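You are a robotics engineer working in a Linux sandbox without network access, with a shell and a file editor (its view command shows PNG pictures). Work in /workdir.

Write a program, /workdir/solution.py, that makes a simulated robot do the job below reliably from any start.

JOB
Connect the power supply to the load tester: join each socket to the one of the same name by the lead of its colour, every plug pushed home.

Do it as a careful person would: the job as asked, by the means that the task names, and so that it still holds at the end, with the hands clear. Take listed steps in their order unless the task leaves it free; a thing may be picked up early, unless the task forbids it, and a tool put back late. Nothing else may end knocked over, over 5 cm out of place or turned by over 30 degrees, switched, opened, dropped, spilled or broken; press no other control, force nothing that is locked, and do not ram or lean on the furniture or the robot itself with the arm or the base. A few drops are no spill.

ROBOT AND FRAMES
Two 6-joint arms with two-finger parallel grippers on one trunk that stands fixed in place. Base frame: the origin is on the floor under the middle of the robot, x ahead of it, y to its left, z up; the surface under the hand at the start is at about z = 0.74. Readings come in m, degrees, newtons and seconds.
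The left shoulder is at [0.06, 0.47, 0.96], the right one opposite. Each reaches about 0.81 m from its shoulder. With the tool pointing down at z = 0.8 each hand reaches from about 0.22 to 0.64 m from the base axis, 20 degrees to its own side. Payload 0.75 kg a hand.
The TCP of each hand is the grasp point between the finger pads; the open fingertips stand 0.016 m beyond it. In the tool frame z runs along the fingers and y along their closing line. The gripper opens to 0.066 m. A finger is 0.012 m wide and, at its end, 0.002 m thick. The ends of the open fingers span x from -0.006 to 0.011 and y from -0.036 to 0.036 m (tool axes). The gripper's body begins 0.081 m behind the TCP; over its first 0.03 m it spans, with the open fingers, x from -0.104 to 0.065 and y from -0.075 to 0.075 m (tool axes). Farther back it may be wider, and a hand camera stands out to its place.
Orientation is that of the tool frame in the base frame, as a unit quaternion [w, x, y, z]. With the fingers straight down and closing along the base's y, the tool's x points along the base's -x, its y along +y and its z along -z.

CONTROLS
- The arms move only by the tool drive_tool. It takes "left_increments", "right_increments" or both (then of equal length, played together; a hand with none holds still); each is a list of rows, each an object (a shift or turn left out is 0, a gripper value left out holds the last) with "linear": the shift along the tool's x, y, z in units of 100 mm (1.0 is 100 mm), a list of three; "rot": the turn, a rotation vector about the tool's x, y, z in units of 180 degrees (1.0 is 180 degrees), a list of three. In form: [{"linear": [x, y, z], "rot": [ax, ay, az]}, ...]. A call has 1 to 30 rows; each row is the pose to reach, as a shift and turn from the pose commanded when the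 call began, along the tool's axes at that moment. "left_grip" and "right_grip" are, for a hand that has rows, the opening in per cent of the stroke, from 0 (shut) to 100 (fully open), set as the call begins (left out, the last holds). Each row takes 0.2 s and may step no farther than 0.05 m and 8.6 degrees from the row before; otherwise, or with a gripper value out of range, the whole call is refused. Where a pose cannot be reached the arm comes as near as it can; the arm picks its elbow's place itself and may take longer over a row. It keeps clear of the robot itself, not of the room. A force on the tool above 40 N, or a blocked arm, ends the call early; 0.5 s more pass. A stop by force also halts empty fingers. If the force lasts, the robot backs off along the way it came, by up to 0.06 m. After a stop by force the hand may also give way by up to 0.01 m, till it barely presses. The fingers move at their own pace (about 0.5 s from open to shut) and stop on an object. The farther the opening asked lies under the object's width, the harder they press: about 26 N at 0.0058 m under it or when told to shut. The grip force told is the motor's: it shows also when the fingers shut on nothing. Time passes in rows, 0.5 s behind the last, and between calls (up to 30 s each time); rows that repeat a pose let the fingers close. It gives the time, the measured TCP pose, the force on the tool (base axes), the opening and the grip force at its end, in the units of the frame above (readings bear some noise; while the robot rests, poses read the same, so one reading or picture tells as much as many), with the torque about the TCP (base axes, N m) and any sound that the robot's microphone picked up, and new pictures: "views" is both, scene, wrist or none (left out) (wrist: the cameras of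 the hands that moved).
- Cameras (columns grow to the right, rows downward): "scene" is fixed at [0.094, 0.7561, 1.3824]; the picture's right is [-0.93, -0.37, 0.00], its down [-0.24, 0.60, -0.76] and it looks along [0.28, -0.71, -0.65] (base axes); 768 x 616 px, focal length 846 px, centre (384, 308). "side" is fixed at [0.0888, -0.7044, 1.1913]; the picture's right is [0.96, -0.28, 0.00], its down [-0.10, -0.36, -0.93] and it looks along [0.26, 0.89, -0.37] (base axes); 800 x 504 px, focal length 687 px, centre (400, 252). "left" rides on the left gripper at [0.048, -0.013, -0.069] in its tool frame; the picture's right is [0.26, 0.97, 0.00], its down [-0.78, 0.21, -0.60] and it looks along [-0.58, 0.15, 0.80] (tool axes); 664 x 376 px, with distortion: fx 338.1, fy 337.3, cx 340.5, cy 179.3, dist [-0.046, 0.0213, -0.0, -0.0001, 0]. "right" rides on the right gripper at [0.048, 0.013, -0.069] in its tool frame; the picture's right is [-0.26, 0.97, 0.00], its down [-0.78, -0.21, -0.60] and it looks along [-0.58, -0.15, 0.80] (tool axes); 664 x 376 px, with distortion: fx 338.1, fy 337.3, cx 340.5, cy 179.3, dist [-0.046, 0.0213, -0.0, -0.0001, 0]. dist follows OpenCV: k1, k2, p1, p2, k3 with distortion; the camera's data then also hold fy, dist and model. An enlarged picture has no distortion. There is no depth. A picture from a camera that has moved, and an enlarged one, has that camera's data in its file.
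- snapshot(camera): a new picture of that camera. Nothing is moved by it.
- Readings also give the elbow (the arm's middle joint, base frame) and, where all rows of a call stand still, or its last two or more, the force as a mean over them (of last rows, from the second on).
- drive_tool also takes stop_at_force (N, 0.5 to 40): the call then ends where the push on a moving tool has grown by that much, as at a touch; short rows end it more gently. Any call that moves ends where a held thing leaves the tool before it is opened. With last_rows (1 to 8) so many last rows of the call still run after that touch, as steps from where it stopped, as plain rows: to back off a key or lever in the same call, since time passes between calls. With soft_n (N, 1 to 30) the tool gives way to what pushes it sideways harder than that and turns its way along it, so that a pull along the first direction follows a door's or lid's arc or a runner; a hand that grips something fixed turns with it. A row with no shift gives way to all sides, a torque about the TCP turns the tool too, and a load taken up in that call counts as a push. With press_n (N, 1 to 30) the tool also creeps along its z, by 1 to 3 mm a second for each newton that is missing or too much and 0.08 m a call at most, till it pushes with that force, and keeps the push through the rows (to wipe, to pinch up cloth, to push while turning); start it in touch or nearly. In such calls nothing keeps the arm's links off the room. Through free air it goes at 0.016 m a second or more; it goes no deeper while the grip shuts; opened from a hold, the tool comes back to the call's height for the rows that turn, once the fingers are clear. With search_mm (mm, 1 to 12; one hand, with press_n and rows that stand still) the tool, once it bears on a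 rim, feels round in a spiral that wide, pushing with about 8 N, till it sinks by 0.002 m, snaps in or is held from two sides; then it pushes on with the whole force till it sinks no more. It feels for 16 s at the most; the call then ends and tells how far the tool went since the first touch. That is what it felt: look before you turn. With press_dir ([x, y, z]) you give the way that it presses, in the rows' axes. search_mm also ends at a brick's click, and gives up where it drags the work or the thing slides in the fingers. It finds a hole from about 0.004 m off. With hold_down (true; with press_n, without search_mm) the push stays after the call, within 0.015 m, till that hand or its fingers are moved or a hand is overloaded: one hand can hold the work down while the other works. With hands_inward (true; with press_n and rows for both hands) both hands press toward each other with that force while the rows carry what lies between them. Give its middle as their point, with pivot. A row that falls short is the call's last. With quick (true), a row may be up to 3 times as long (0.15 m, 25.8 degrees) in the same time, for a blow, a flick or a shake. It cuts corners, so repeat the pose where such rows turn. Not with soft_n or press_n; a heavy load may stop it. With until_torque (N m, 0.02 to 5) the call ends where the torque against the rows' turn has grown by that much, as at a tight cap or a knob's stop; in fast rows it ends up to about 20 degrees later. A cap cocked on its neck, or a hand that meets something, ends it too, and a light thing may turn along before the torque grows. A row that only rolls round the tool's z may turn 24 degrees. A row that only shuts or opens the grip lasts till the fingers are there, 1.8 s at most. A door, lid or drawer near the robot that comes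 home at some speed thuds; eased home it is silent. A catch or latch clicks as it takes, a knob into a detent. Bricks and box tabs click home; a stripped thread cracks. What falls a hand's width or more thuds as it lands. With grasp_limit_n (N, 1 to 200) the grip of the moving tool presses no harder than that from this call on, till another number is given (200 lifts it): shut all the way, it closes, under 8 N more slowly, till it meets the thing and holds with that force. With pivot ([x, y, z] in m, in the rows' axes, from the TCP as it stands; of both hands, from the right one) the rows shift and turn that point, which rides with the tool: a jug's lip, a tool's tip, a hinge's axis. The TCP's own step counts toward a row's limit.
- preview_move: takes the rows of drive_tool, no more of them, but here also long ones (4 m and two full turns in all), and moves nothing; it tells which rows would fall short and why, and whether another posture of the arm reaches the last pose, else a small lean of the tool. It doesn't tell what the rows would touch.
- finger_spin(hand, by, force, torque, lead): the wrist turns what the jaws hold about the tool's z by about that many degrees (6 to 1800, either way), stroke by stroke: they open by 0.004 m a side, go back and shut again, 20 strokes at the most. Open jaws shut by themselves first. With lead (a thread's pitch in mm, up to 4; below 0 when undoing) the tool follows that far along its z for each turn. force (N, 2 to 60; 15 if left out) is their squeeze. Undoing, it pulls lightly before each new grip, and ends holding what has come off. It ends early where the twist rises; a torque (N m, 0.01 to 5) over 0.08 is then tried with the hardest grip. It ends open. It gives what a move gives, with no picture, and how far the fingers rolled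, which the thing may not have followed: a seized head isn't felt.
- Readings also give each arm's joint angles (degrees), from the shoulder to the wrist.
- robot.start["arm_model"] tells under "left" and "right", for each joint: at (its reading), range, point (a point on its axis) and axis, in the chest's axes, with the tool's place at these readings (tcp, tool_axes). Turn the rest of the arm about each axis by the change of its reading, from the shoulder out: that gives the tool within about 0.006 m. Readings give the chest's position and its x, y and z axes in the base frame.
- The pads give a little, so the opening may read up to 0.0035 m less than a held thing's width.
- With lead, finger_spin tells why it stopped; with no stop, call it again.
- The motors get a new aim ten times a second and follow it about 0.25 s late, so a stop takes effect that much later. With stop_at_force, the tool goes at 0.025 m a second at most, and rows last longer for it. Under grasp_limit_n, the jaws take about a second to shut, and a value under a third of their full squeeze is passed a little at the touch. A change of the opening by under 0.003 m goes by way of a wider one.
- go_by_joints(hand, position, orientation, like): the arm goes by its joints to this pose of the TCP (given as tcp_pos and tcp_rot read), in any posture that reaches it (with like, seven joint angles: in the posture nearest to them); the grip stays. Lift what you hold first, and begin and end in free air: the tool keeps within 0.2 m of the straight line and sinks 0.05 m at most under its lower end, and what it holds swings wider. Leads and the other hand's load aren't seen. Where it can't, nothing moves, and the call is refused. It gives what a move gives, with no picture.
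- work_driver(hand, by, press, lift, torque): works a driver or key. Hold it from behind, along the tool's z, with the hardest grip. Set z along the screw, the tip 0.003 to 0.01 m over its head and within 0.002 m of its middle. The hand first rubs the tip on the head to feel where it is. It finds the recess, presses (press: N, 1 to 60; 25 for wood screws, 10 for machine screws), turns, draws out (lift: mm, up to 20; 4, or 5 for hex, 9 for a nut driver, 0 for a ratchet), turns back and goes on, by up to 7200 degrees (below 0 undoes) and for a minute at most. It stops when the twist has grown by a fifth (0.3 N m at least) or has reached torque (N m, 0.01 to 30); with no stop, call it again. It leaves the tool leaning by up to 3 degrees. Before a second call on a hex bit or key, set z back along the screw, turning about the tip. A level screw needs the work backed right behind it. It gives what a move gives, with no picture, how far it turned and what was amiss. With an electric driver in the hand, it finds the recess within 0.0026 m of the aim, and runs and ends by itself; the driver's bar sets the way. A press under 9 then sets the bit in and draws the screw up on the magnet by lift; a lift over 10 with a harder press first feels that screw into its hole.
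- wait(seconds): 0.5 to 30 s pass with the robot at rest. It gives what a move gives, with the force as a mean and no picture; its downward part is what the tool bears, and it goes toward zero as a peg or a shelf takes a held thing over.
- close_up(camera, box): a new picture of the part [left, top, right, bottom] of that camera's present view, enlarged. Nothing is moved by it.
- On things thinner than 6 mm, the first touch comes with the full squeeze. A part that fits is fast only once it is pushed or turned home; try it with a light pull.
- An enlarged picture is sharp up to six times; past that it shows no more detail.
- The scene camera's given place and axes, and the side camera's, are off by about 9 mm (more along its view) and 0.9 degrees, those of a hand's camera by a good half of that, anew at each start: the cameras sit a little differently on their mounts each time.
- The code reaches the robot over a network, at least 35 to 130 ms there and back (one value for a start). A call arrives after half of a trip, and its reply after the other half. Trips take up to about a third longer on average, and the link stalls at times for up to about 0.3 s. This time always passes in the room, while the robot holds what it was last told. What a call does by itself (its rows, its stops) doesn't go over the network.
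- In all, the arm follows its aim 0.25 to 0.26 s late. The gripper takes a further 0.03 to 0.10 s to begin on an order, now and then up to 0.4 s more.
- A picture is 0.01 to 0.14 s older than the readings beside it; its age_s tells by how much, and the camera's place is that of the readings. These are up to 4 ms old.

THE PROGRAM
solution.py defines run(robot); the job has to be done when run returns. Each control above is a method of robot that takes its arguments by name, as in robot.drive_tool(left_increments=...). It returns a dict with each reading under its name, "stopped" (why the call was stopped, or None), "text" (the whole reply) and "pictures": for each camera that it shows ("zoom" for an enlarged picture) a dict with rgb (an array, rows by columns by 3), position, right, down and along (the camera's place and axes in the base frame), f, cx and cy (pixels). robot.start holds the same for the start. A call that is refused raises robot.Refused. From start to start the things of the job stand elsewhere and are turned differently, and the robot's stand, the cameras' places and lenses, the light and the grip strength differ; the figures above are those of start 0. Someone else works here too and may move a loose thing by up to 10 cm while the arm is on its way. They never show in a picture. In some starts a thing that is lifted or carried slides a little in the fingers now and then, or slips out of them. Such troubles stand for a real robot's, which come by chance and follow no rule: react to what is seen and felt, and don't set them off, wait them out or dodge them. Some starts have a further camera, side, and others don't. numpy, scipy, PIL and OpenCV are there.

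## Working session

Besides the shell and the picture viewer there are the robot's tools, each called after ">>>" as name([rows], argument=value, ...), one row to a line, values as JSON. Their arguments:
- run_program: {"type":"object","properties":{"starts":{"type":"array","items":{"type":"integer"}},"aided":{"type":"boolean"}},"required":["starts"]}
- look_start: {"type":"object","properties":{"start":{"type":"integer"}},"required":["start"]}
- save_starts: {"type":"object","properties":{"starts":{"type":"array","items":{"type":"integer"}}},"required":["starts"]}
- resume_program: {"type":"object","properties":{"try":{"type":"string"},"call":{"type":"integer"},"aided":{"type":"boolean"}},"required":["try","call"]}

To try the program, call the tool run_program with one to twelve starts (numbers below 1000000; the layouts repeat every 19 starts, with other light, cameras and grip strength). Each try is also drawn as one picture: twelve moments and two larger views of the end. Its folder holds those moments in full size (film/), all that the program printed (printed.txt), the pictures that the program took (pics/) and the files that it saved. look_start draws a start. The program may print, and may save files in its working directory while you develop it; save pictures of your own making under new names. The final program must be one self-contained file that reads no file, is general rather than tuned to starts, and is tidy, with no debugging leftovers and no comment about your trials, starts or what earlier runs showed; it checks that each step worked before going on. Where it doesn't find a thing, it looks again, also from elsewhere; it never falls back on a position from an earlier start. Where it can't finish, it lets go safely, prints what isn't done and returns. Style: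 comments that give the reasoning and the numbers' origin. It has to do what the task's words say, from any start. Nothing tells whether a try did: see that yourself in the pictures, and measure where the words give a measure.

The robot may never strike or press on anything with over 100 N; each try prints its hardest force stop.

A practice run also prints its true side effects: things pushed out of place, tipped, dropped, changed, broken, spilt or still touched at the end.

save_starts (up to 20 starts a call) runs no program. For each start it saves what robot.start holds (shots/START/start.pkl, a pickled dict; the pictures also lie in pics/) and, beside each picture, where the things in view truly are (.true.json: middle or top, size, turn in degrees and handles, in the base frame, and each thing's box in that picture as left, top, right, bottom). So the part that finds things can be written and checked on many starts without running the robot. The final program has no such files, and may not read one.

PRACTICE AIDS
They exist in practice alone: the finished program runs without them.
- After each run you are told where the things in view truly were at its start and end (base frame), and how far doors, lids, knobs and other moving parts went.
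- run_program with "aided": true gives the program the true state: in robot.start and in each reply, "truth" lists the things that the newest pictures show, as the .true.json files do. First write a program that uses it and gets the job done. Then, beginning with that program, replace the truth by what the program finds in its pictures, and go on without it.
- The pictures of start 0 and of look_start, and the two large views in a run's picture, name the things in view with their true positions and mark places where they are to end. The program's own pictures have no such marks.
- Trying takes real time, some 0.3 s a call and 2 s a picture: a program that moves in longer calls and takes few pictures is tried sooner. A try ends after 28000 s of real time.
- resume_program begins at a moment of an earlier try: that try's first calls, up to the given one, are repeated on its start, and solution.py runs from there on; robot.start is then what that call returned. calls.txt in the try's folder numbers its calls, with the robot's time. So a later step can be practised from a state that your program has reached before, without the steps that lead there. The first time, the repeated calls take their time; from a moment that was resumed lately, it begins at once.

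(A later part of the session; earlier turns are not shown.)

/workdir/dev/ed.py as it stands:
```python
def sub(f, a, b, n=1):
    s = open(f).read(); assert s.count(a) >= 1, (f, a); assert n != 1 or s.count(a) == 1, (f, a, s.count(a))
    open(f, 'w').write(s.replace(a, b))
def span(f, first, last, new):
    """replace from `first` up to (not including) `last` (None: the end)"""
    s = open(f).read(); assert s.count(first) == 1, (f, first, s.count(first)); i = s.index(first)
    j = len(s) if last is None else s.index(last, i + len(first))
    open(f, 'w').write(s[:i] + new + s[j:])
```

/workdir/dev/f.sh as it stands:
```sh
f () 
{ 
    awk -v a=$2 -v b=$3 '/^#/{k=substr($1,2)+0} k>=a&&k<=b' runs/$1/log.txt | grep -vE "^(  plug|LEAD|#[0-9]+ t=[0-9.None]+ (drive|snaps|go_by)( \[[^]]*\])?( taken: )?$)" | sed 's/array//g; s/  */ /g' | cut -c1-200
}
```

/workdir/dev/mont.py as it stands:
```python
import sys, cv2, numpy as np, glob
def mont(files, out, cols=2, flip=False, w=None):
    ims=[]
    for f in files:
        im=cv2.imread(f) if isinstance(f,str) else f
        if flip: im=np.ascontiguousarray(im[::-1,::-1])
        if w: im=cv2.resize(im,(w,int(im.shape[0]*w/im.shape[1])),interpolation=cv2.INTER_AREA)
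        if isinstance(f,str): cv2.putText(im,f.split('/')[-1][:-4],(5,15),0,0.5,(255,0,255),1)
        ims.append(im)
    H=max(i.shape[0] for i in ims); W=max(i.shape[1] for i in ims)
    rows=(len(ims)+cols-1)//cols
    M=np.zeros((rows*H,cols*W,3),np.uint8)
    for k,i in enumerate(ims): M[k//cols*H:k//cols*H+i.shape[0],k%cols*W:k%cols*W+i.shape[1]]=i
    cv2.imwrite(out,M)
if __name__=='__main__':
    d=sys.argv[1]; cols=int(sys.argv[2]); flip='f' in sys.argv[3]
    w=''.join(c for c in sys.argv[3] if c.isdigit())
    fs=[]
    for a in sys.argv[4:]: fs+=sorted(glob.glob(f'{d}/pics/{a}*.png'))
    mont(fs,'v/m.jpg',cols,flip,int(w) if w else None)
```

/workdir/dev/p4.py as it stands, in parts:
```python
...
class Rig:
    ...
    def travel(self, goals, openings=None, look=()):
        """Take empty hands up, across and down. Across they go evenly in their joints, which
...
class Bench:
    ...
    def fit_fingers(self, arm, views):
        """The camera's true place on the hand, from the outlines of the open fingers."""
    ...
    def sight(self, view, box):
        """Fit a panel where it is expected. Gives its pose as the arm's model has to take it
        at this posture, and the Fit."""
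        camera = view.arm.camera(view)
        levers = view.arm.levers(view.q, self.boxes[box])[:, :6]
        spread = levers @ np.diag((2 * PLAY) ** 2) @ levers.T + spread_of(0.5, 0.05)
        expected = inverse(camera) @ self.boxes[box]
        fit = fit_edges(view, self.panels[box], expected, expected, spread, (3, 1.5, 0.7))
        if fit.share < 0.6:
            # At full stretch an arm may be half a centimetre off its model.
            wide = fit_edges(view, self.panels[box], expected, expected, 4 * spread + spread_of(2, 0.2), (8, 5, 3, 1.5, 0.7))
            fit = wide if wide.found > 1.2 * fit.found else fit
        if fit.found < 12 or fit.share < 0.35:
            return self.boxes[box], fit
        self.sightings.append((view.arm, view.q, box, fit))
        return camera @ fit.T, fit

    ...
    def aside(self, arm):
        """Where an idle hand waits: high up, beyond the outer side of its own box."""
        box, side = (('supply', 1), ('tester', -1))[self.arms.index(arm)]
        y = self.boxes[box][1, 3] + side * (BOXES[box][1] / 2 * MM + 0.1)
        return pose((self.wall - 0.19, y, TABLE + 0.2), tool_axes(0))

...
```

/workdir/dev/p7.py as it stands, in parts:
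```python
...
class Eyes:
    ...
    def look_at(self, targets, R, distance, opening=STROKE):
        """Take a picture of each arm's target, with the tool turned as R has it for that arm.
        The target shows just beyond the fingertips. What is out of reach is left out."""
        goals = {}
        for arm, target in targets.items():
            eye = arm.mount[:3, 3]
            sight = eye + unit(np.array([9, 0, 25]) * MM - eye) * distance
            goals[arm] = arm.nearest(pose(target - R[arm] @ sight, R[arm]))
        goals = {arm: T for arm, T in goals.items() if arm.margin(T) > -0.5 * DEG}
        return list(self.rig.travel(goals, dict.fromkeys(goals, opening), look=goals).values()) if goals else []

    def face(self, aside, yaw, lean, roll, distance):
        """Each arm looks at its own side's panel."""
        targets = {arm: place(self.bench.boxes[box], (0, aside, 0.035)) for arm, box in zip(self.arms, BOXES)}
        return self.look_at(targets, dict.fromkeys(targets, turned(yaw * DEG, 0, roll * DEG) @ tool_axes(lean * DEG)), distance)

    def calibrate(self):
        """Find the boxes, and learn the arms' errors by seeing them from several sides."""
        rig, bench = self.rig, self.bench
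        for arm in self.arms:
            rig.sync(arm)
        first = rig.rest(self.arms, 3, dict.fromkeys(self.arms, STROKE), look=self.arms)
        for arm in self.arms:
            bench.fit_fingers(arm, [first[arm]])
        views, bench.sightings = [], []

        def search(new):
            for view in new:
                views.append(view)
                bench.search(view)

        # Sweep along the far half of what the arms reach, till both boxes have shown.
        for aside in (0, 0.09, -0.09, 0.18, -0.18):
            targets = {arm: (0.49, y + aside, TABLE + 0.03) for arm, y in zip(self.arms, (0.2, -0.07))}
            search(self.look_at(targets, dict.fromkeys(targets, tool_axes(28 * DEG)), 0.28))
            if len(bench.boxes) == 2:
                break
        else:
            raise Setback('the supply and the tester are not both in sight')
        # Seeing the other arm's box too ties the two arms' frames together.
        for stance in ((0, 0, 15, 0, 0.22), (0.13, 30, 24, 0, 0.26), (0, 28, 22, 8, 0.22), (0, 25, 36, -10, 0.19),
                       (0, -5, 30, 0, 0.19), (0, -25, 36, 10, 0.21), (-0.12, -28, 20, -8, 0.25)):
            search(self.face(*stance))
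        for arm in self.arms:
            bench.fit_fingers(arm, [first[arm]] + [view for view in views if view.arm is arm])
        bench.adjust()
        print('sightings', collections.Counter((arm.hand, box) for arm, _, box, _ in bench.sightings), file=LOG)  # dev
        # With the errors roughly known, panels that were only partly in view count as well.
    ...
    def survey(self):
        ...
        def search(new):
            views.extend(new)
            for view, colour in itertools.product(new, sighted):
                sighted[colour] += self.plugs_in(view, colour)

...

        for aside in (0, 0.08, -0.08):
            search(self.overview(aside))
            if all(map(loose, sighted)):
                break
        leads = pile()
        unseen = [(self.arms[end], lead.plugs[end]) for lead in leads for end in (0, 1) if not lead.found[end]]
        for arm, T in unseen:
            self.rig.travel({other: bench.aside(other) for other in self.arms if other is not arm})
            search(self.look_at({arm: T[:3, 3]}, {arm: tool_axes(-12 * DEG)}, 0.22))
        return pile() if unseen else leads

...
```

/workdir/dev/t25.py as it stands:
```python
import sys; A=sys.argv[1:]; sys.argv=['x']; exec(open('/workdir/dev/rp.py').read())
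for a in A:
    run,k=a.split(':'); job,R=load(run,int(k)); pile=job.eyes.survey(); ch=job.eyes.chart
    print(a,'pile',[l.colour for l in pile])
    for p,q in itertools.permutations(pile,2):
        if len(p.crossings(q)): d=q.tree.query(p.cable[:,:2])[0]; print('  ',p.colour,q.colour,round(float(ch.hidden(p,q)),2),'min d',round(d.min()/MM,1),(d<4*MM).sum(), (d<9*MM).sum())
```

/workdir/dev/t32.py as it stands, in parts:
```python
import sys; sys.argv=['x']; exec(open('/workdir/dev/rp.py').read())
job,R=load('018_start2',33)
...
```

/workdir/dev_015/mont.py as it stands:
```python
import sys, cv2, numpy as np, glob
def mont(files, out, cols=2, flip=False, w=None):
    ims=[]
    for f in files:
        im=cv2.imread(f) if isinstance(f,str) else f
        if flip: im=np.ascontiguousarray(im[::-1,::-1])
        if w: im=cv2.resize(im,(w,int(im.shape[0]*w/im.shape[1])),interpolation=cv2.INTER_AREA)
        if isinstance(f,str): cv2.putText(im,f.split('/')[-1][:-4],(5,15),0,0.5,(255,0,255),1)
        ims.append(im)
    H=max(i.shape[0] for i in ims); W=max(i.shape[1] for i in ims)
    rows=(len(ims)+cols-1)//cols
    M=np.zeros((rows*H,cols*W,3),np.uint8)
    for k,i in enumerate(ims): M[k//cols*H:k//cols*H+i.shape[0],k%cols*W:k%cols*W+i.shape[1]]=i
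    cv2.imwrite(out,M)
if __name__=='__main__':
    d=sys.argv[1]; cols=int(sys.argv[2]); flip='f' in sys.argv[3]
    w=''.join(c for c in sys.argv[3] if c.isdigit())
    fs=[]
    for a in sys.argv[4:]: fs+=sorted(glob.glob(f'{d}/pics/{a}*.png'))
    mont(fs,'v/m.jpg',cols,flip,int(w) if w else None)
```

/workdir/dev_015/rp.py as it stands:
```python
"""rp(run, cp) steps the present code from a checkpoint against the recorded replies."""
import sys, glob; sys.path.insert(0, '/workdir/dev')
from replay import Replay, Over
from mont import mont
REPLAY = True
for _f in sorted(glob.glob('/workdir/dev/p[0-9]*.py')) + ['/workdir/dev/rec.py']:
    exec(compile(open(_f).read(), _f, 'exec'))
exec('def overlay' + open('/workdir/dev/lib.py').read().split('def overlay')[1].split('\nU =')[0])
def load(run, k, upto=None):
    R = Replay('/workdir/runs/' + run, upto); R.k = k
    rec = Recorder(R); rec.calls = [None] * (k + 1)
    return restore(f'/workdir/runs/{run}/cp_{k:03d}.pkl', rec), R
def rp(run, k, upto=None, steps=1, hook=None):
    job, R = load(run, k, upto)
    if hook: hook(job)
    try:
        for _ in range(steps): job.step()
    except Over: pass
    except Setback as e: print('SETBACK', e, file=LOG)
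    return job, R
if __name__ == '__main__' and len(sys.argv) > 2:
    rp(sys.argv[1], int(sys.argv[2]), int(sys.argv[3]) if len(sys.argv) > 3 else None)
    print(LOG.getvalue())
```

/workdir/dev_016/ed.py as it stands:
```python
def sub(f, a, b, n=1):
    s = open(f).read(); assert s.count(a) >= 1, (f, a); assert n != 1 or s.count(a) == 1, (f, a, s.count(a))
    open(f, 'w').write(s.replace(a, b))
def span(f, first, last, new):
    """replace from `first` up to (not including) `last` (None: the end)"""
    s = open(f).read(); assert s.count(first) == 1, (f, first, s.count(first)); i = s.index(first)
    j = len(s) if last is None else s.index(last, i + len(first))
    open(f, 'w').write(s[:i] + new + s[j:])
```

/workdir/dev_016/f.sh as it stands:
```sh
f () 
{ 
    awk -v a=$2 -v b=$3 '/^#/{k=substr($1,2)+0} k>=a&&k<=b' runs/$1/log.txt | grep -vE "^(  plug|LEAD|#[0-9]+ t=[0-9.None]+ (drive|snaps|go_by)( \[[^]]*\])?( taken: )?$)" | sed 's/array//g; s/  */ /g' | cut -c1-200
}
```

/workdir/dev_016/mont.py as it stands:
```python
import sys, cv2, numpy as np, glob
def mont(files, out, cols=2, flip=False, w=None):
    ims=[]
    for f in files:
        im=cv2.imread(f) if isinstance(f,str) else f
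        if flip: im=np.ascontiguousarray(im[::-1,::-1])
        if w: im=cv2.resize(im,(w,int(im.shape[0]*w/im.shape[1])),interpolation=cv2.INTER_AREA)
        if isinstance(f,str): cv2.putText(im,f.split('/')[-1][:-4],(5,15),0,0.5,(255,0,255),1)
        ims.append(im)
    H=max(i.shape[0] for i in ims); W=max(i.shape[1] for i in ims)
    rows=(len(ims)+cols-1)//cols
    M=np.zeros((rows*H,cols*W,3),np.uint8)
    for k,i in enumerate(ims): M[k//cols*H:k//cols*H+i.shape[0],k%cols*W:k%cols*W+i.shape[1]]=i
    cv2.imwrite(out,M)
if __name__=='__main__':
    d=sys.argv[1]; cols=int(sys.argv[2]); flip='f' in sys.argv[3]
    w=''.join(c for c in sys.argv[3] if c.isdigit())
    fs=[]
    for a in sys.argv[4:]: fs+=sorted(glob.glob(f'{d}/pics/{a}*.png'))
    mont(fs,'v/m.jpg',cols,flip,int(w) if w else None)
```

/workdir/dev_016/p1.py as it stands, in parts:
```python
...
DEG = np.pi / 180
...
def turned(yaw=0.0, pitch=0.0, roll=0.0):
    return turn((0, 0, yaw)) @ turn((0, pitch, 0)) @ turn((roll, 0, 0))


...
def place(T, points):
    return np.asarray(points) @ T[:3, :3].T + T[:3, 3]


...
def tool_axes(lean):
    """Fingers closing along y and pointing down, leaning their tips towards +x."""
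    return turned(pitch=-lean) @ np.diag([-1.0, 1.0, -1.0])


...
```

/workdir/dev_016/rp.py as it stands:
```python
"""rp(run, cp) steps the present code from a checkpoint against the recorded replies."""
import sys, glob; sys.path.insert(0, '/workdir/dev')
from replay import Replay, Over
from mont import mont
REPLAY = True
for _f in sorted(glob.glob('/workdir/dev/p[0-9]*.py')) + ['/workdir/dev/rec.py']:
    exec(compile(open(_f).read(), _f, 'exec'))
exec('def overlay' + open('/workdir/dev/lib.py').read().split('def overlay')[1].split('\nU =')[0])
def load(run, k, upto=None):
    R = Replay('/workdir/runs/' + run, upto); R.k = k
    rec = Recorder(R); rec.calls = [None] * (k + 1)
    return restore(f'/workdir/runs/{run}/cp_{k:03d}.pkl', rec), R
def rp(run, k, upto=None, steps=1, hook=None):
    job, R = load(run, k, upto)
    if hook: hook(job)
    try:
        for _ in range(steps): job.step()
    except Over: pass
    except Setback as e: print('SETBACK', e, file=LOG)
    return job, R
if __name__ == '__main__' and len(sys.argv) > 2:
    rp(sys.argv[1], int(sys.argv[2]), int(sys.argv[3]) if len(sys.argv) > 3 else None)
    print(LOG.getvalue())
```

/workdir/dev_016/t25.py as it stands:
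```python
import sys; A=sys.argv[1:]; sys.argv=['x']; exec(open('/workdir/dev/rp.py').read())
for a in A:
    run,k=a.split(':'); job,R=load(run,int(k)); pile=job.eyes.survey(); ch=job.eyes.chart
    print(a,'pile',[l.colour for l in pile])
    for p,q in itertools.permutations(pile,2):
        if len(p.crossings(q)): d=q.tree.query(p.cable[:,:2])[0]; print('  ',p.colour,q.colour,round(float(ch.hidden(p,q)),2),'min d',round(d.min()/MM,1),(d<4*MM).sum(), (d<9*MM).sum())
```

```bash
cd /workdir; export OMP_NUM_THREADS=1 OPENBLAS_NUM_THREADS=1; cat > /tmp/e5.py <<'E'
import sys; sys.path.insert(0,'/workdir/dev')
from ed import *
p2,p4,p5,p6,p7,p8=(f'/workdir/dev/p{k}.py' for k in (2,4,5,6,7,8))
sub(p4,"if fit.share < 0.6:","if fit.share < 0.9:")
sub(p4,"fit = wide if wide.found > 1.2 * fit.found else fit","fit = wide if wide.found > 1.05 * fit.found + 2 else fit")
sub(p7,"        return list(self.rig.travel(goals, dict.fromkeys(goals, opening), look=goals).values()) if goals else []\n",
'''        idle = {arm: self.bench.aside(arm) for arm in self.arms if len(self.bench.boxes) == 2}
        return list(self.rig.travel({**idle, **goals}, dict.fromkeys(goals, opening), look=goals).values()) if goals else []
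''')
sub(p7,"            self.rig.travel({other: bench.aside(other) for other in self.arms if other is not arm})\n","")
span(p7,"        # Seeing the other arm's box too","        for arm in self.arms:\n            bench.fit_fingers(arm, [first[arm]] + [",'''        for stance in ((0, 0, 15, 0, 0.22), (0.06, 30, 24, 0, 0.26), (0, 28, 22, 8, 0.22), (0, 25, 36, -10, 0.19),
                       (0, -5, 30, 0, 0.19), (0, -25, 36, 10, 0.21), (-0.06, -28, 20, -8, 0.25)):
            search(self.face(*stance))
        # Seeing the other arm's box too ties the two arms' frames together. The right arm has the farther to go.
        for arm, box, inner, yaw, distance in zip(self.arms, ('tester', 'supply'), (0.045, -0.015), (-20, 42), (0.26, 0.3)):
            search(self.look_at({arm: place(bench.boxes[box], (0, inner, 0.035))}, {arm: turned(yaw * DEG) @ tool_axes(35 * DEG)}, distance))
''')
E
python3 /tmp/e5.py; cat dev/dist.py; python3 dev/dist.py 018_start4 018_start0 018_start5 018_start2; source dev/f.sh; f 018_start4 355 401
```

```text
"""dist.py runs: when plugs that are home were turned, with the log line before"""
import pickle,sys,re,numpy as np
for run in sys.argv[1:]:
    C=pickle.load(open(f'/workdir/runs/{run}/calls.pkl','rb')); L=open(f'/workdir/runs/{run}/log.txt').read().split('\n')
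    ctx={}; plan=tag=''; n=0; home={}
    for l in L:
        m=re.match(r'#(\d+)',l)
        if m: k=int(m[1]); n+=1; ctx[k]=f'{plan}/{tag}+{n}'
        elif l.startswith('PLAN'): plan=l.split()[1]; tag='plan'; n=0
        elif l.startswith(('shut','refit','HOME','try','SETBACK','socket','RESEAT')):
            tag=l.split()[0]; n=0
            if tag=='HOME': home[l.split()[1],int(l.split()[2])]=k
    st={}; out={}
    for k,c in enumerate(C):
        if not isinstance(c[2],dict): continue
        for t in c[2].get('truth') or []:
            if 'plug' not in t['name']: continue
            col=t['name'].split()[0]; x,y,z=t['centre']
            for end in (0,1):
                if k<home.get((col,end),1e9): continue
                if (col,end) not in st:
                    mates=[u for u in c[2]['truth'] if u['name']==t['name']]
                    off={'orange':(46.7,98.8),'blue':(-6,-6.4),'red':(-52.6,-103.5),'yellow':(14.3,42.2),'green':(-30.3,-52.9)}[col][end]
                    if x>0.45 and z>0.76 and (round((y*1000-off-(45 if end==0 else 25.5))/50,1)%1 in (0,0.1,0.9)) and (len(mates)<2 or t is (max if end==0 else min)(mates,key=lambda u:u['centre'][1])) and abs(x*1000%50-7)<1.5: st[col,end]=[y,t['yaw'],x]
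                    continue
                s=st[col,end]
                if abs(y-s[0])<0.012 and z>0.755 and abs(t['yaw']-s[1])>=2 and abs(t['yaw']+90)<25:
                    out.setdefault(col[0]+str(end),[]).append(f"{k}:{ctx[k]}={t['yaw']+90:.0f}"); s[1]=t['yaw']
    print(run); [print('  ',p,*v) for p,v in out.items()]
018_start4
   b0 119:r>/shut+2=1 123:r>/shut+6=3 156:y>/shut+3=1
   b1 121:r>/shut+4=-8 122:r>/shut+5=-10 140:r>/shut+4=-8 307:y/try+3=-6 360:g/shut+1=0
   r0 286:y/shut+2=8 287:y/shut+3=11
   r1 286:y/shut+2=-5 287:y/shut+3=-7 382:g/shut+1=0
018_start0
   r0 282:r/HOME+1=2 426:b/shut+3=4
   r1 372:y>/shut+4=-4
018_start5
018_start2
   r1 501:o+/try+6=-2
   r0 764:o+/try+4=2
refit right 0 [0. 0. 0. 0. 0. 0.]
refit right 1 [-3.1 2.7 0.7 -0.1 -1.4 -6.5]
down right [-0.3 -0. 0.5 -0. -0.2 0. ] [505.2 -78.7 765.5] [-2. -2.5 0.7]
shut right 16.0 [-0.7 0. 0.4 -0.1 0.2 0.1]
push [7 0 0] [5.7 0.1 1.2] [-10.2 -2.2 5.3] False
push [9. 0. 0.] [6. 0.2 1.1] [-18.6 -5.8 7.5] False
push [11. 0. 0.] [6.1 0.3 0.6] [-18.2 -5.2 10.6] False
push [13. 0. 0.] [6.2 0.4 0.6] [-23.8 -7.5 9.1] False
push [15. 0. 0.] [6.2 0.5 0.4] [-22.1 -6.4 12. ] False
push [17. 0. 0.] [6.2 0.5 0.3] [-27.2 -8. 9.2] False
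push [19. 0. 0.] [6.3 0.6 0.3] [-29.7 -7.6 11.5] False
push [21. 0. 0.] [6.3 0.5 0.3] [-30.3 -8.8 8.3] False
#368 t=949.7 drive stopped: stopped in row 6 (right hand): the arm was blocked; the commanded pose is now the measured one
SETBACK stopped in row 6 (right hand): the arm was blocked; the commanded pose is now the measured one
inspect ('blue', 0) 54 63 1.0 [-1.9 -0.5 0.1 -0. -0. 2.9]
inspect ('green', 0) 41 68 1.0 [-0.8 0.1 0.2 -0.2 0.1 1.7]
inspect ('orange', 0) 79 99 1.0 [-1. 0.1 0.4 0.3 0.6 -0. ]
inspect ('red', 0) 64 114 1.0 [-3.5 -3.7 0.1 -0. -0. 8.3]
inspect ('yellow', 0) 71 79 1.0 [-1. -0.1 0.2 -0. 0.2 0.6]
inspect ('blue', 1) 63 94 1.0 [-1.7 0.3 0.2 -0.2 0.2 -1.5]
inspect ('green', 1) 56 76 1.0 [-0.6 -0.1 0.1 0.2 0.1 -1.7]
inspect ('orange', 1) 86 94 1.0 [-1. 0.3 0.4 0.3 0.4 -0.4]
inspect ('red', 1) 70 112 1.0 [-3. 2.9 0.2 0.1 0.2 -6.9]
inspect ('yellow', 1) 52 88 1.0 [-0.7 -0.7 -0. -0.1 -0.1 0.4]
inspect ('blue', 0) 77 90 1.0 [-1.6 -0.6 -0.2 -0.2 -0.3 0.3]
inspect ('green', 0) 58 65 1.0 [-0.9 0.1 0.2 0.3 0.1 -0.3]
inspect ('orange', 0) 75 97 1.0 [-0.3 0.3 -0.2 0.1 -0.2 -0.1]
inspect ('red', 0) 46 91 1.0 [-3.2 -3.1 -0. -0.2 -0.2 7.7]
inspect ('yellow', 0) 62 88 1.0 [-0.9 0.2 0.1 0.1 0.1 0.9]
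inspect ('blue', 1) 66 69 1.0 [-1.4 0.5 0. -0. -0.1 -1.6]
inspect ('green', 1) 60 62 1.0 [-0.7 0.1 0.1 0.1 -0. -1. ]
inspect ('orange', 1) 5 15 0.0 [ 0. -0.2 0. 0. 0. 0.3]
inspect ('red', 1) 61 69 1.0 [-2.9 3.1 0. -0.2 -0. -7. ]
inspect ('yellow', 1) 52 88 1.0 [-1. -1. 0.2 0.1 0.2 0.7]
GAPS {'b0': 0.9, 'b1': 0.8, 'g0': 0.1, 'g1': 0.2, 'o0': 0.1, 'o1': 0.2, 'r0': 2.5, 'r1': 2.2, 'y0': 0.2, 'y1': 0.1}
RESEAT ('red', 0) 2.5 2.5016326530612245
RESEAT ('red', 1) 2.2 0.0016326530612244896
refit right 0 [0. 0. 0. 0. 0. 0.]
refit right 1 [-4.2 3.7 1.1 -0.1 -0.8 -6.5]
down right [ 0.1 -0.4 0.3 -0. 0. -0.1] [ 503.5 -175.1 766. ] [-2.7 -1.7 1.4]
shut right 24.8 [-0.6 -0.4 -0. 0.1 -0. 0. ]
push [7 0 0] [3.7 1.4 1.1] [-9.9 -1.8 5.6] False
push [9. 0. 0.] [4.9 1.6 1.2] [-15.6 -5.6 5.9] False
push [11. 0. 0.] [5. 1.5 1.1] [-21.7 -5.7 7.6] False
push [13. 0. 0.] [5.1 1.7 1.1] [-22.9 -5.8 9.3] False
push [15. 0. 0.] [5.2 1.5 1. ] [-25.6 -6.9 9. ] False
push [17. 0. 0.] [5.1 1.5 0.9] [-27.1 -6.8 9.4] False
push [19. 0. 0.] [5.2 1.5 0.8] [-29.4 -6.3 9.8] False
push [21. 0. 0.] [5.2 1.5 0.7] [-29.8 -6.5 10.6] False
push [23. 0. 0.] [5.4 1.5 0.8] [-33.8 -6.9 10. ] False
push [25. 0. 0.] [5.3 1.5 0.6] [-34.4 -5.6 9.9] False
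push [27. 0. 0.] [5.4 1.5 0.5] [-37.9 -6.6 9.5] False
#393 t=997.6 drive stopped: stopped in row 2 (right hand): the force on the tool passed its limit at 40 N (the readings are from after the stop); the commanded pose is now the measured one stops so fa
SETBACK stopped in row 2 (right hand): the force on the tool passed its limit at 40 N (the readings are from after the stop); the commanded pose is now the measured one
#394 t=998.9 drive stops so far: 2, the hardest at 40 N
#395 t=1000.3 drive stops so far: 2, the hardest at 40 N
#396 t=1001.4 drive stops so far: 2, the hardest at 40 N
#397 t=1002.3 go_by stops so far: 2, the hardest at 40 N
#398 t=1003.1 go_by stops so far: 2, the hardest at 40 N
#399 t=1006.8 drive ['right', 'left'] stops so far: 2, the hardest at 40 N
inspect ('blue', 0) 51 64 1.0 [-1.9 -0.5 0.1 -0.1 0.1 2.9]
inspect ('green', 0) 44 69 1.0 [-0.8 0.1 0.2 -0.2 0.1 1.1]
inspect ('orange', 0) 80 99 1.0 [-1.2 -0.1 0.3 0.4 0.5 0. ]
inspect ('red', 0) 60 116 1.0 [-3.4 -3.8 0.1 0.1 -0. 8.3]
inspect ('yellow', 0) 70 79 1.0 [-0.9 -0. 0.1 -0. 0.2 0.6]
inspect ('blue', 1) 61 94 1.0 [-1.7 0.6 0.2 -0.3 0.2 -0.7]
inspect ('green', 1) 48 77 1.0 [-0.7 -0.1 0.1 0.1 0. -1.3]
inspect ('orange', 1) 82 89 1.0 [-0.8 0.4 0.4 0.4 0.4 -0.3]
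inspect ('red', 1) 67 92 1.0 [-1.5 1.1 0.1 -0. 0.2 -0.8]
inspect ('yellow', 1) 59 88 1.0 [-0.8 -0.6 0.1 -0.2 0.1 0.7]
#400 t=1012.8 drive ['right', 'left'] stops so far: 2, the hardest at 40 N
inspect ('blue', 0) 67 90 1.0 [-1.7 -0.4 -0.2 -0. -0.2 1.4]
inspect ('green', 0) 58 65 1.0 [-1. 0.2 0.2 0.3 0.2 -0.2]
inspect ('orange', 0) 75 97 1.0 [-0.3 0.4 -0.2 0. -0.2 0.3]
inspect ('red', 0) 44 90 1.0 [-3.1 -3.3 -0.1 -0.1 -0.2 8.5]
inspect ('yellow', 0) 55 88 1.0 [-1. 0.2 0. 0.1 0. 0.8]
inspect ('blue', 1) 66 69 1.0 [-1.4 0.6 0. 0.1 -0.1 -1.6]
inspect ('green', 1) 61 62 1.0 [-0.7 -0.1 0.2 0.1 0.1 -0.5]
inspect ('orange', 1) 11 21 0.0 [ 0. -0.1 0. 0. 0. 0.2]
inspect ('red', 1) 53 53 0.33 [-1.3 1. -0.2 -0.3 -0. -0.6]
inspect ('yellow', 1) 53 88 1.0 [-0.9 -1.1 0.2 0.1 0.1 1. ]
GAPS {'b0': 1.0, 'b1': 0.7, 'g0': 0.2, 'g1': 0.1, 'o0': 0.2, 'o1': 0.1, 'r0': 2.5, 'r1': 0.7, 'y0': 0.1, 'y1': 0.2}
#401 t=1019.6 drive stops so far: 2, the hardest at 40 N
real 1856s, in calls 1544s, calls 402
```

```bash
cd /workdir; cat > dev/ch.py <<'E'
import sys,cv2,glob; sys.path.insert(0,'/workdir/dev')
from mont import mont
fs=sorted(glob.glob(f'/workdir/runs/{sys.argv[1]}/chart_*.jpg'))
if len(sys.argv)>2: fs=fs[int(sys.argv[2]):int(sys.argv[3])]
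mont([cv2.imread(f)[10:270,40:560] for f in fs],'/workdir/v/m.jpg',3)
E
python3 dev/ch.py 018_start4; grep -E "^(PLAN|TAKE)" runs/018_start4/log.txt | sed 's/array//g; s/  */ /g' | cut -c1-170
```

```text
PLAN b> 8.72 ['b>', 'y>', 'g>', 'r', 'b', 'g', 'o', 'y'] [307. 212.1]
TAKE ('left', 0.11, 'plug', ([2., 0., 2.]), ([ -0., -6., -12.])) ('right', 0.16, 'plug', ([2., 0., 2.]), ([180., 0., -24.]))
PLAN y> 8.04 ['y>', 'o>', 'r>', 'g>', 'o', 'b', 'r', 'g', 'y'] [331. 272.1]
TAKE ('left', 0.17, 'cable', ([36. , 0. , 6.5]), ([ -0., 0., -22.])) ('right', 0.21, 'cable', ([56. , 0. , 6.5]), ([ -0., 0., -22.]))
PLAN g> 4.67 ['g>', 'b', 'o', 'y', 'r', 'g'] [391. 307.1]
TAKE ('right', 0.04, 'plug', ([2., 0., 2.]), ([ -0., 0., -12.])) ('left', 0.45, 'cable', ([36. , 0. , 6.5]), ([ -0., -12., -6.]))
PLAN b 3.12 ['b', 'o', 'y', 'r', 'g'] None
TAKE ('left', 0.0, 'plug', ([2., 0., 2.]), ([ -0., 0., -24.])) ('right', 0.0, 'plug', ([2., 0., 2.]), ([ -0., 0., -24.]))
PLAN r> 5.8 ['r>', 'r', 'g', 'o', 'y'] [307. 212.1]
TAKE ('right', 0.0, 'plug', ([2., 0., 2.]), ([ -0., 0., -24.])) ('left', 0.47, 'plug', ([ 2. , 0. , -1.6]), ([ -0., 6., -24.]))
PLAN r> 4.63 ['r>', 'y>', 'r', 'g', 'o', 'y'] [427. 242.1]
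TAKE ('right', 0.0, 'plug', ([2., 0., 2.]), ([ -0., 0., -24.])) ('left', 0.4, 'plug', ([ 2. , 0. , -1.6]), ([ -0., 0., -24.]))
PLAN y> 4.03 ['y>', 'r', 'g', 'o', 'y'] [307. 242.1]
TAKE ('left', 0.0, 'plug', ([2., 0., 2.]), ([ -0., 0., -24.])) ('right', 0.19, 'plug', ([2., 0., 2.]), ([180., 0., -12.]))
PLAN y> 2.8 ['y>', 'r', 'g', 'o', 'y'] [307. 242.1]
TAKE ('left', 0.0, 'plug', ([2., 0., 2.]), ([ -0., 0., -24.])) ('right', 0.04, 'plug', ([2., 0., 2.]), ([ -0., 0., -12.]))
PLAN r 3.72 ['r', 'g', 'o', 'y'] None
TAKE ('left', 0.78, 'plug', ([2., 0., 2.]), ([ -0., 0., -24.])) ('right', 0.0, 'plug', ([2., 0., 2.]), ([ -0., 0., -24.]))
PLAN o 1.79 ['o', 'y', 'g'] None
TAKE ('left', 0.0, 'plug', ([2., 0., 2.]), ([ -0., 0., -24.])) ('right', 0.0, 'plug', ([2., 0., 2.]), ([ -0., 0., -24.]))
PLAN o+ 1.69 ['o', 'y', 'g'] None
TAKE ('left', 0.09, 'plug', ([2., 0., 2.]), ([ -0., 0., -35.]))
PLAN y 1.6 ['y', 'g'] None
TAKE ('left', 0.0, 'plug', ([2., 0., 2.]), ([ -0., 0., -24.])) ('right', 0.1, 'plug', ([2., 0., 2.]), ([ -0., -6., -30.]))
PLAN g 0.5 ['g'] None
TAKE ('left', 0.0, 'plug', ([2., 0., 2.]), ([ -0., 0., -24.])) ('right', 0.0, 'plug', ([2., 0., 2.]), ([ -0., 0., -24.]))
```

View /workdir/v/m.jpg

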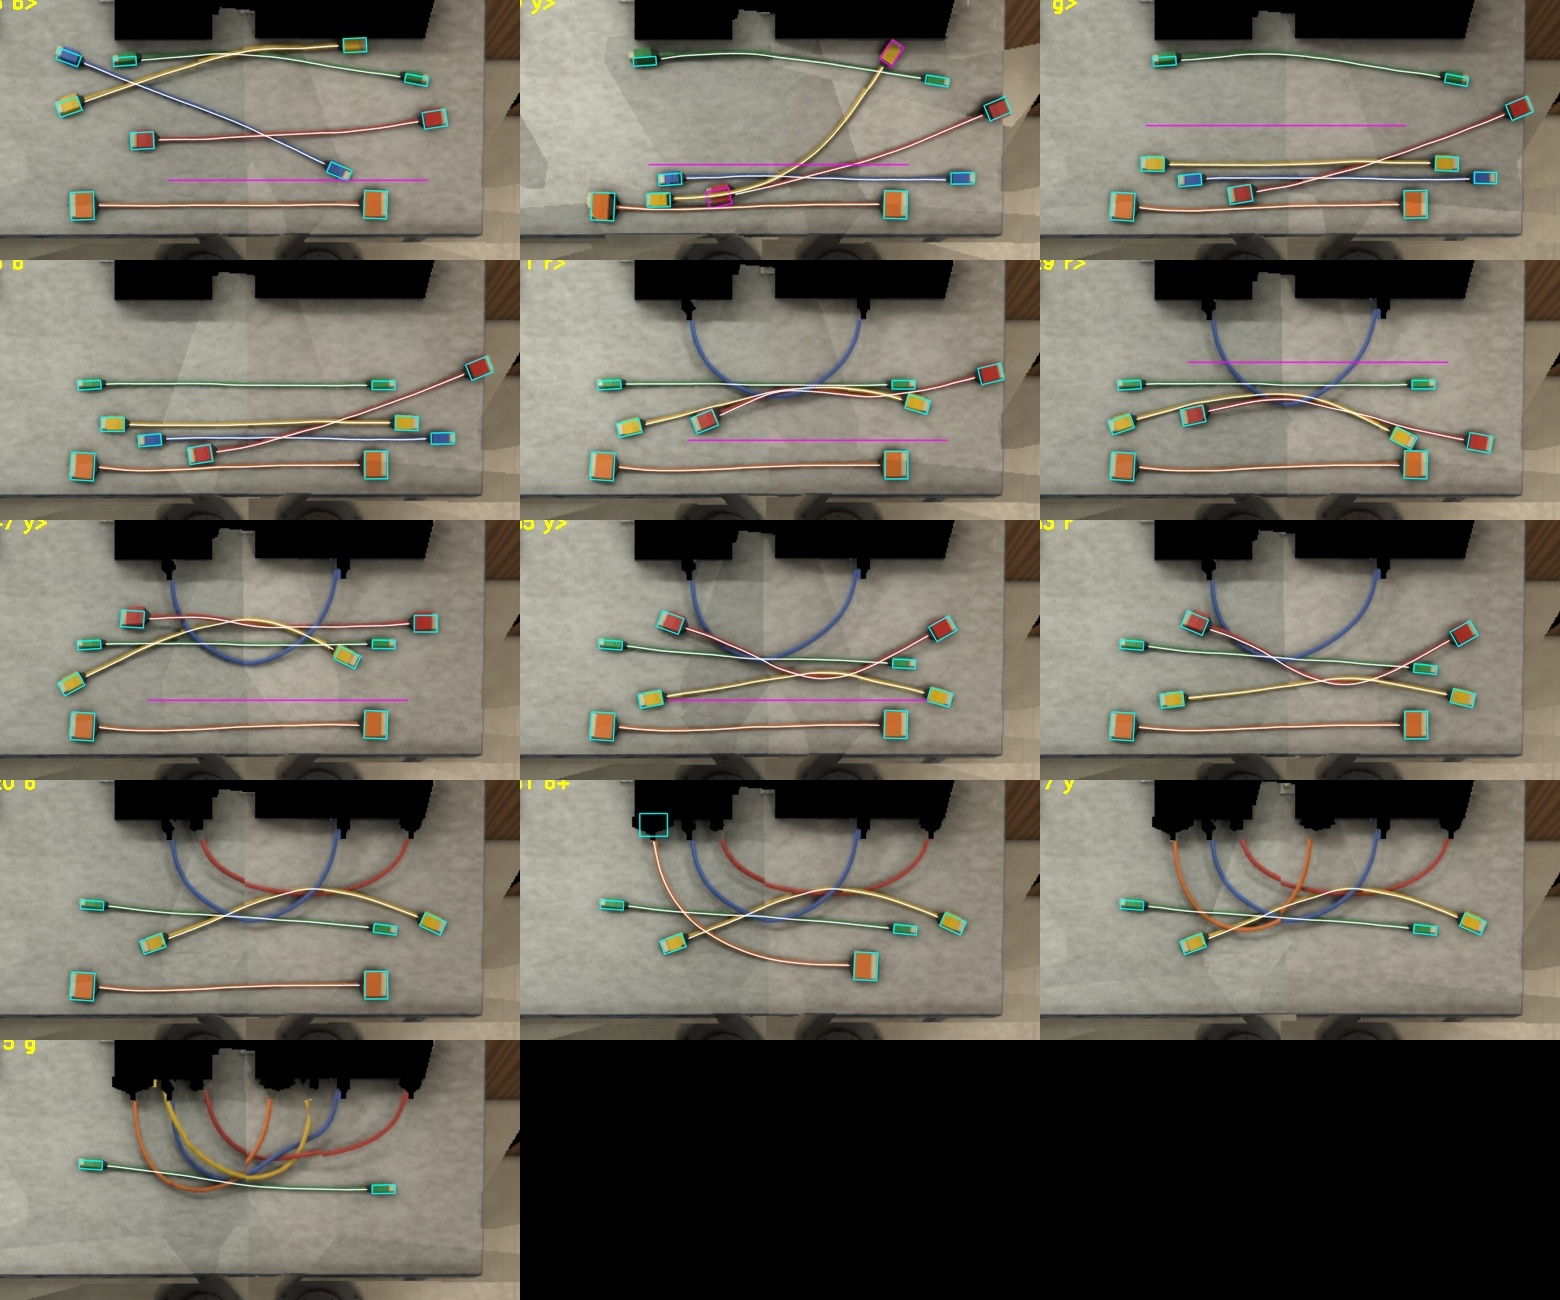

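```bash
cd /workdir; export OMP_NUM_THREADS=1 OPENBLAS_NUM_THREADS=1; awk '/^LEAD/{printf "%s", substr($2,1,1)} /^PLAN/{print " " $0}' runs/018_start4/log.txt | cut -c1-80; ls runs/018_start4/cp*| tr '\n' ' '; python3 dev/t25.py 018_start4:053 018_start4:071 018_start4:107 018_start4:125 018_start4:143 018_start4:161; python3 dev/ch.py 018_start0
```

```text
obrgy PLAN b> 8.72 ['b>', 'y>', 'g>', 'r', 'b', 'g', 'o', 'y'] [307.  212.1]
brogy PLAN y> 8.04 ['y>', 'o>', 'r>', 'g>', 'o', 'b', 'r', 'g', 'y'] [331.  272.
obryg PLAN g> 4.67 ['g>', 'b', 'o', 'y', 'r', 'g'] [391.  307.1]
obryg PLAN b 3.12 ['b', 'o', 'y', 'r', 'g'] None
oryg PLAN r> 5.8 ['r>', 'r', 'g', 'o', 'y'] [307.  212.1]
oyrg PLAN r> 4.63 ['r>', 'y>', 'r', 'g', 'o', 'y'] [427.  242.1]
oryg PLAN y> 4.03 ['y>', 'r', 'g', 'o', 'y'] [307.  242.1]
ogry PLAN y> 2.8 ['y>', 'r', 'g', 'o', 'y'] [307.  242.1]
ogry PLAN r 3.72 ['r', 'g', 'o', 'y'] None
ogy PLAN o 1.79 ['o', 'y', 'g'] None
gyo PLAN o+ 1.69 ['o', 'y', 'g'] None
gy PLAN y 1.6 ['y', 'g'] None
g PLAN g 0.5 ['g'] None
runs/018_start4/cp_000.pkl runs/018_start4/cp_030.pkl runs/018_start4/cp_053.pkl runs/018_start4/cp_071.pkl runs/018_start4/cp_107.pkl runs/018_start4/cp_125.pkl runs/018_start4/cp_143.pkl runs/018_start4/cp_161.pkl runs/018_start4/cp_179.pkl runs/018_start4/cp_216.pkl runs/018_start4/cp_247.pkl runs/018_start4/cp_273.pkl runs/018_start4/cp_311.pkl runs/018_start4/cp_349.pkl runs/018_start4/cp_370.pkl runs/018_start4/cp_395.pkl 018_start4:053 pile ['orange', 'blue', 'red', 'yellow', 'green']
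   blue red 1.0 min d 2.2 5 14
   red blue 0.19 min d 2.2 6 14
   red yellow 1.0 min d 2.0 3 10
   yellow red 0.19 min d 2.0 3 9
018_start4:071 pile ['orange', 'blue', 'red', 'yellow', 'green']
   blue red 1.0 min d 0.7 6 12
   red blue 0.04 min d 0.7 6 12
   red yellow 1.0 min d 2.0 3 10
   yellow red 0.14 min d 2.0 3 10
018_start4:107 pile ['orange', 'red', 'yellow', 'green']
   red yellow 1.0 min d 2.0 15 42
   red green 0.76 min d 7.4 0 5
   yellow red 1.0 min d 2.0 15 43
   yellow green 1.0 min d 3.4 9 27
   green red 0.54 min d 8.9 0 3
   green yellow 1.0 min d 3.4 9 27
018_start4:125 pile ['orange', 'yellow', 'red', 'green']
   yellow red 1.0 min d 1.7 7 44
   red yellow 1.0 min d 1.7 7 39
018_start4:143 pile ['orange', 'red', 'yellow', 'green']
   red yellow 2.0 min d 0.3 8 22
   yellow red 1.0 min d 0.3 8 22
   yellow green 1.0 min d 0.5 6 16
   green yellow 1.0 min d 0.5 6 19
018_start4:161 pile ['orange', 'green', 'red', 'yellow']
   green red 1.0 min d 1.7 6 15
   red green 1.0 min d 1.7 6 16
   red yellow 1.0 min d 1.6 6 21
   yellow red 1.0 min d 1.6 6 20
```

```bash
cd /workdir; awk '/^LEAD/{printf "%s", substr($2,1,1)} /^PLAN/{printf " %s", $0} /^TAKE/{print}' runs/018_start0/log.txt | sed "s/array//g; s/'//g; s/  */ /g; s/([0-9., -]*\[[^]]*\]), (/(/g" | cut -c1-200
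```

```text
obryg PLAN g> 14.3 [g>, r>, b>, o>, y>, b, r, g, o, y] [391. 290.3]TAKE (left, 0.24, plug, ([180., 6., -24.])) (right, 2.4, cable, ([180., -35., -6.]))
obryg PLAN r> 12.37 [r>, g>, b>, o>, y>, b, r, g, o, y] [295. 260.3]TAKE (left, 0.0, plug, ([ -0., 0., -24.])) (right, 0.0, plug, ([ -0., 0., -24.]))
obryg PLAN g> 12.76 [g>, r>, b>, o>, y>, b, r, g, o, y] [379. 260.3]TAKE (left, 0.0, plug, ([ -0., 0., -24.])) (right, 0.0, plug, ([ -0., 0., -24.]))
obryg PLAN r> 17.86 [r>, g>, o>, b>, b, y>, r, g, o, y] [295. 260.3]TAKE (left, 0.0, plug, ([ -0., 0., -24.])) (right, 0.0, plug, ([ -0., 0., -24.]))
obryg PLAN g> 13.75 [g>, r>, b>, o>, y>, b, r, g, o, y] [379. 260.3]TAKE (left, 0.0, plug, ([ -0., 0., -24.])) (right, 0.0, plug, ([ -0., 0., -24.]))
obryg PLAN b> 8.9 [b>, y>, o>, b, r, g, o, y] [319. 320.3]TAKE (left, 0.0, plug, ([ -0., 0., -24.])) (right, 0.59, plug, ([180., 0., -12.]))
orbyg PLAN o> 8.43 [o>, y>, r, b, g, o, y] [271. 355.3]TAKE (left, 0.43, cable, ([ 0., 24., -22.])) (right, 0.54, cable, ([ 0., -24., -6.]))
orbyg PLAN y> 6.43 [y>, r, b, g, o, y] [355. 320.3]TAKE (right, 0.13, plug, ([ -0., 0., -12.])) (left, 0.82, cable, ([180., 35., -6.]))
orbyg PLAN b> 16.41 [b>, o>, r>, g>, r, y>, b, g, o, y] [343. 320.3]TAKE (left, 0.0, plug, ([ -0., 0., -24.])) (right, 1.75, plug, ([ -0., 0., -24.]))
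orbyg PLAN o> 15.17 [o>, b>, r>, g>, r, y>, b, g, o, y] [271. 320.3]TAKE (left, 0.0, plug, ([ -0., 0., -24.])) (right, 0.04, plug, ([ -0., 0., -12.]))
orbyg PLAN b> 7.55 [b>, y>, b, r, g, o, y] [403. 320.3]TAKE (right, 0.02, plug, ([ -0., 0., -24.])) (left, 0.15, plug, ([180., 0., -24.]))
oygrb PLAN r> 10.48 [r>, y>, b, r, g, o, y] [307. 260.3]TAKE (right, 0.19, plug, ([180., 0., -12.])) (left, 2.14, plug, ([ -0., 0., -24.]))
oygbr PLAN r> 16.99 [r>, b>, o>, g>, r, y>, b, g, o, y] [307. 260.3]TAKE (left, 0.0, plug, ([ -0., 0., -24.])) (right, 0.0, plug, ([ -0., 0., -24.]))
oygbr PLAN r> 16.94 [r>, b>, o>, g>, y>, b, r, g, o, y] [307. 260.3]TAKE (left, 0.0, plug, ([ -0., 0., -24.])) (right, 0.0, plug, ([ -0., 0., -24.]))
oygbr PLAN r 8.53 [r, b, y>, g, o, y] NoneTAKE (left, 0.0, plug, ([ -0., 0., -24.])) (right, 0.0, plug, ([ -0., 0., -24.]))
oygb PLAN y> 6.97 [y>, b, g, o, y] [319. 290.3]TAKE (right, 0.4, plug, ([180., 0., -24.]))
ogby PLAN y> 5.21 [y>, b, g, o, y] [319. 290.3]TAKE (right, 0.11, plug, ([ -0., -6., -12.])) (left, 1.03, cable, ([180., 24., -6.]))
ogby PLAN y> 9.75 [y>, b, g>, g, o, y] [319. 290.3]TAKE (left, 0.0, plug, ([ -0., 0., -24.])) (right, 0.19, plug, ([180., 0., -12.]))
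ogby PLAN y> 9.16 [y>, b>, b, g, o, y] [307. 355.3]TAKE (left, 0.15, plug, ([ -0., 0., -24.])) (right, 0.16, plug, ([ -0., -6., -12.]))
gboy PLAN y> 11.46 [y>, b, g, o, y] [319. 290.3]TAKE (right, 0.07, plug, ([ 0., -6., -24.])) (left, 0.36, plug, ([ -0., 0., -24.]))
ogby PLAN b> 8.07 [b>, b, g, o, y] [343. 355.3]TAKE (right, 0.59, plug, ([180., 0., -12.])) (left, 2.12, plug, ([ -0., 0., -24.]))
ogby PLAN b 3.91 [b, g, o, y] NoneTAKE (left, 0.0, plug, ([ -0., 0., -24.])) (right, 0.08, plug, ([ 0., -6., -18.]))
oyg PLAN g 1.79 [g, o, y] NoneTAKE (left, 0.0, plug, ([ -0., 0., -24.])) (right, 0.0, plug, ([ -0., 0., -24.]))
oy PLAN o 1.12 [o, y] NoneTAKE (left, 0.0, plug, ([ -0., 0., -24.])) (right, 0.04, plug, ([ -0., 0., -12.]))
```

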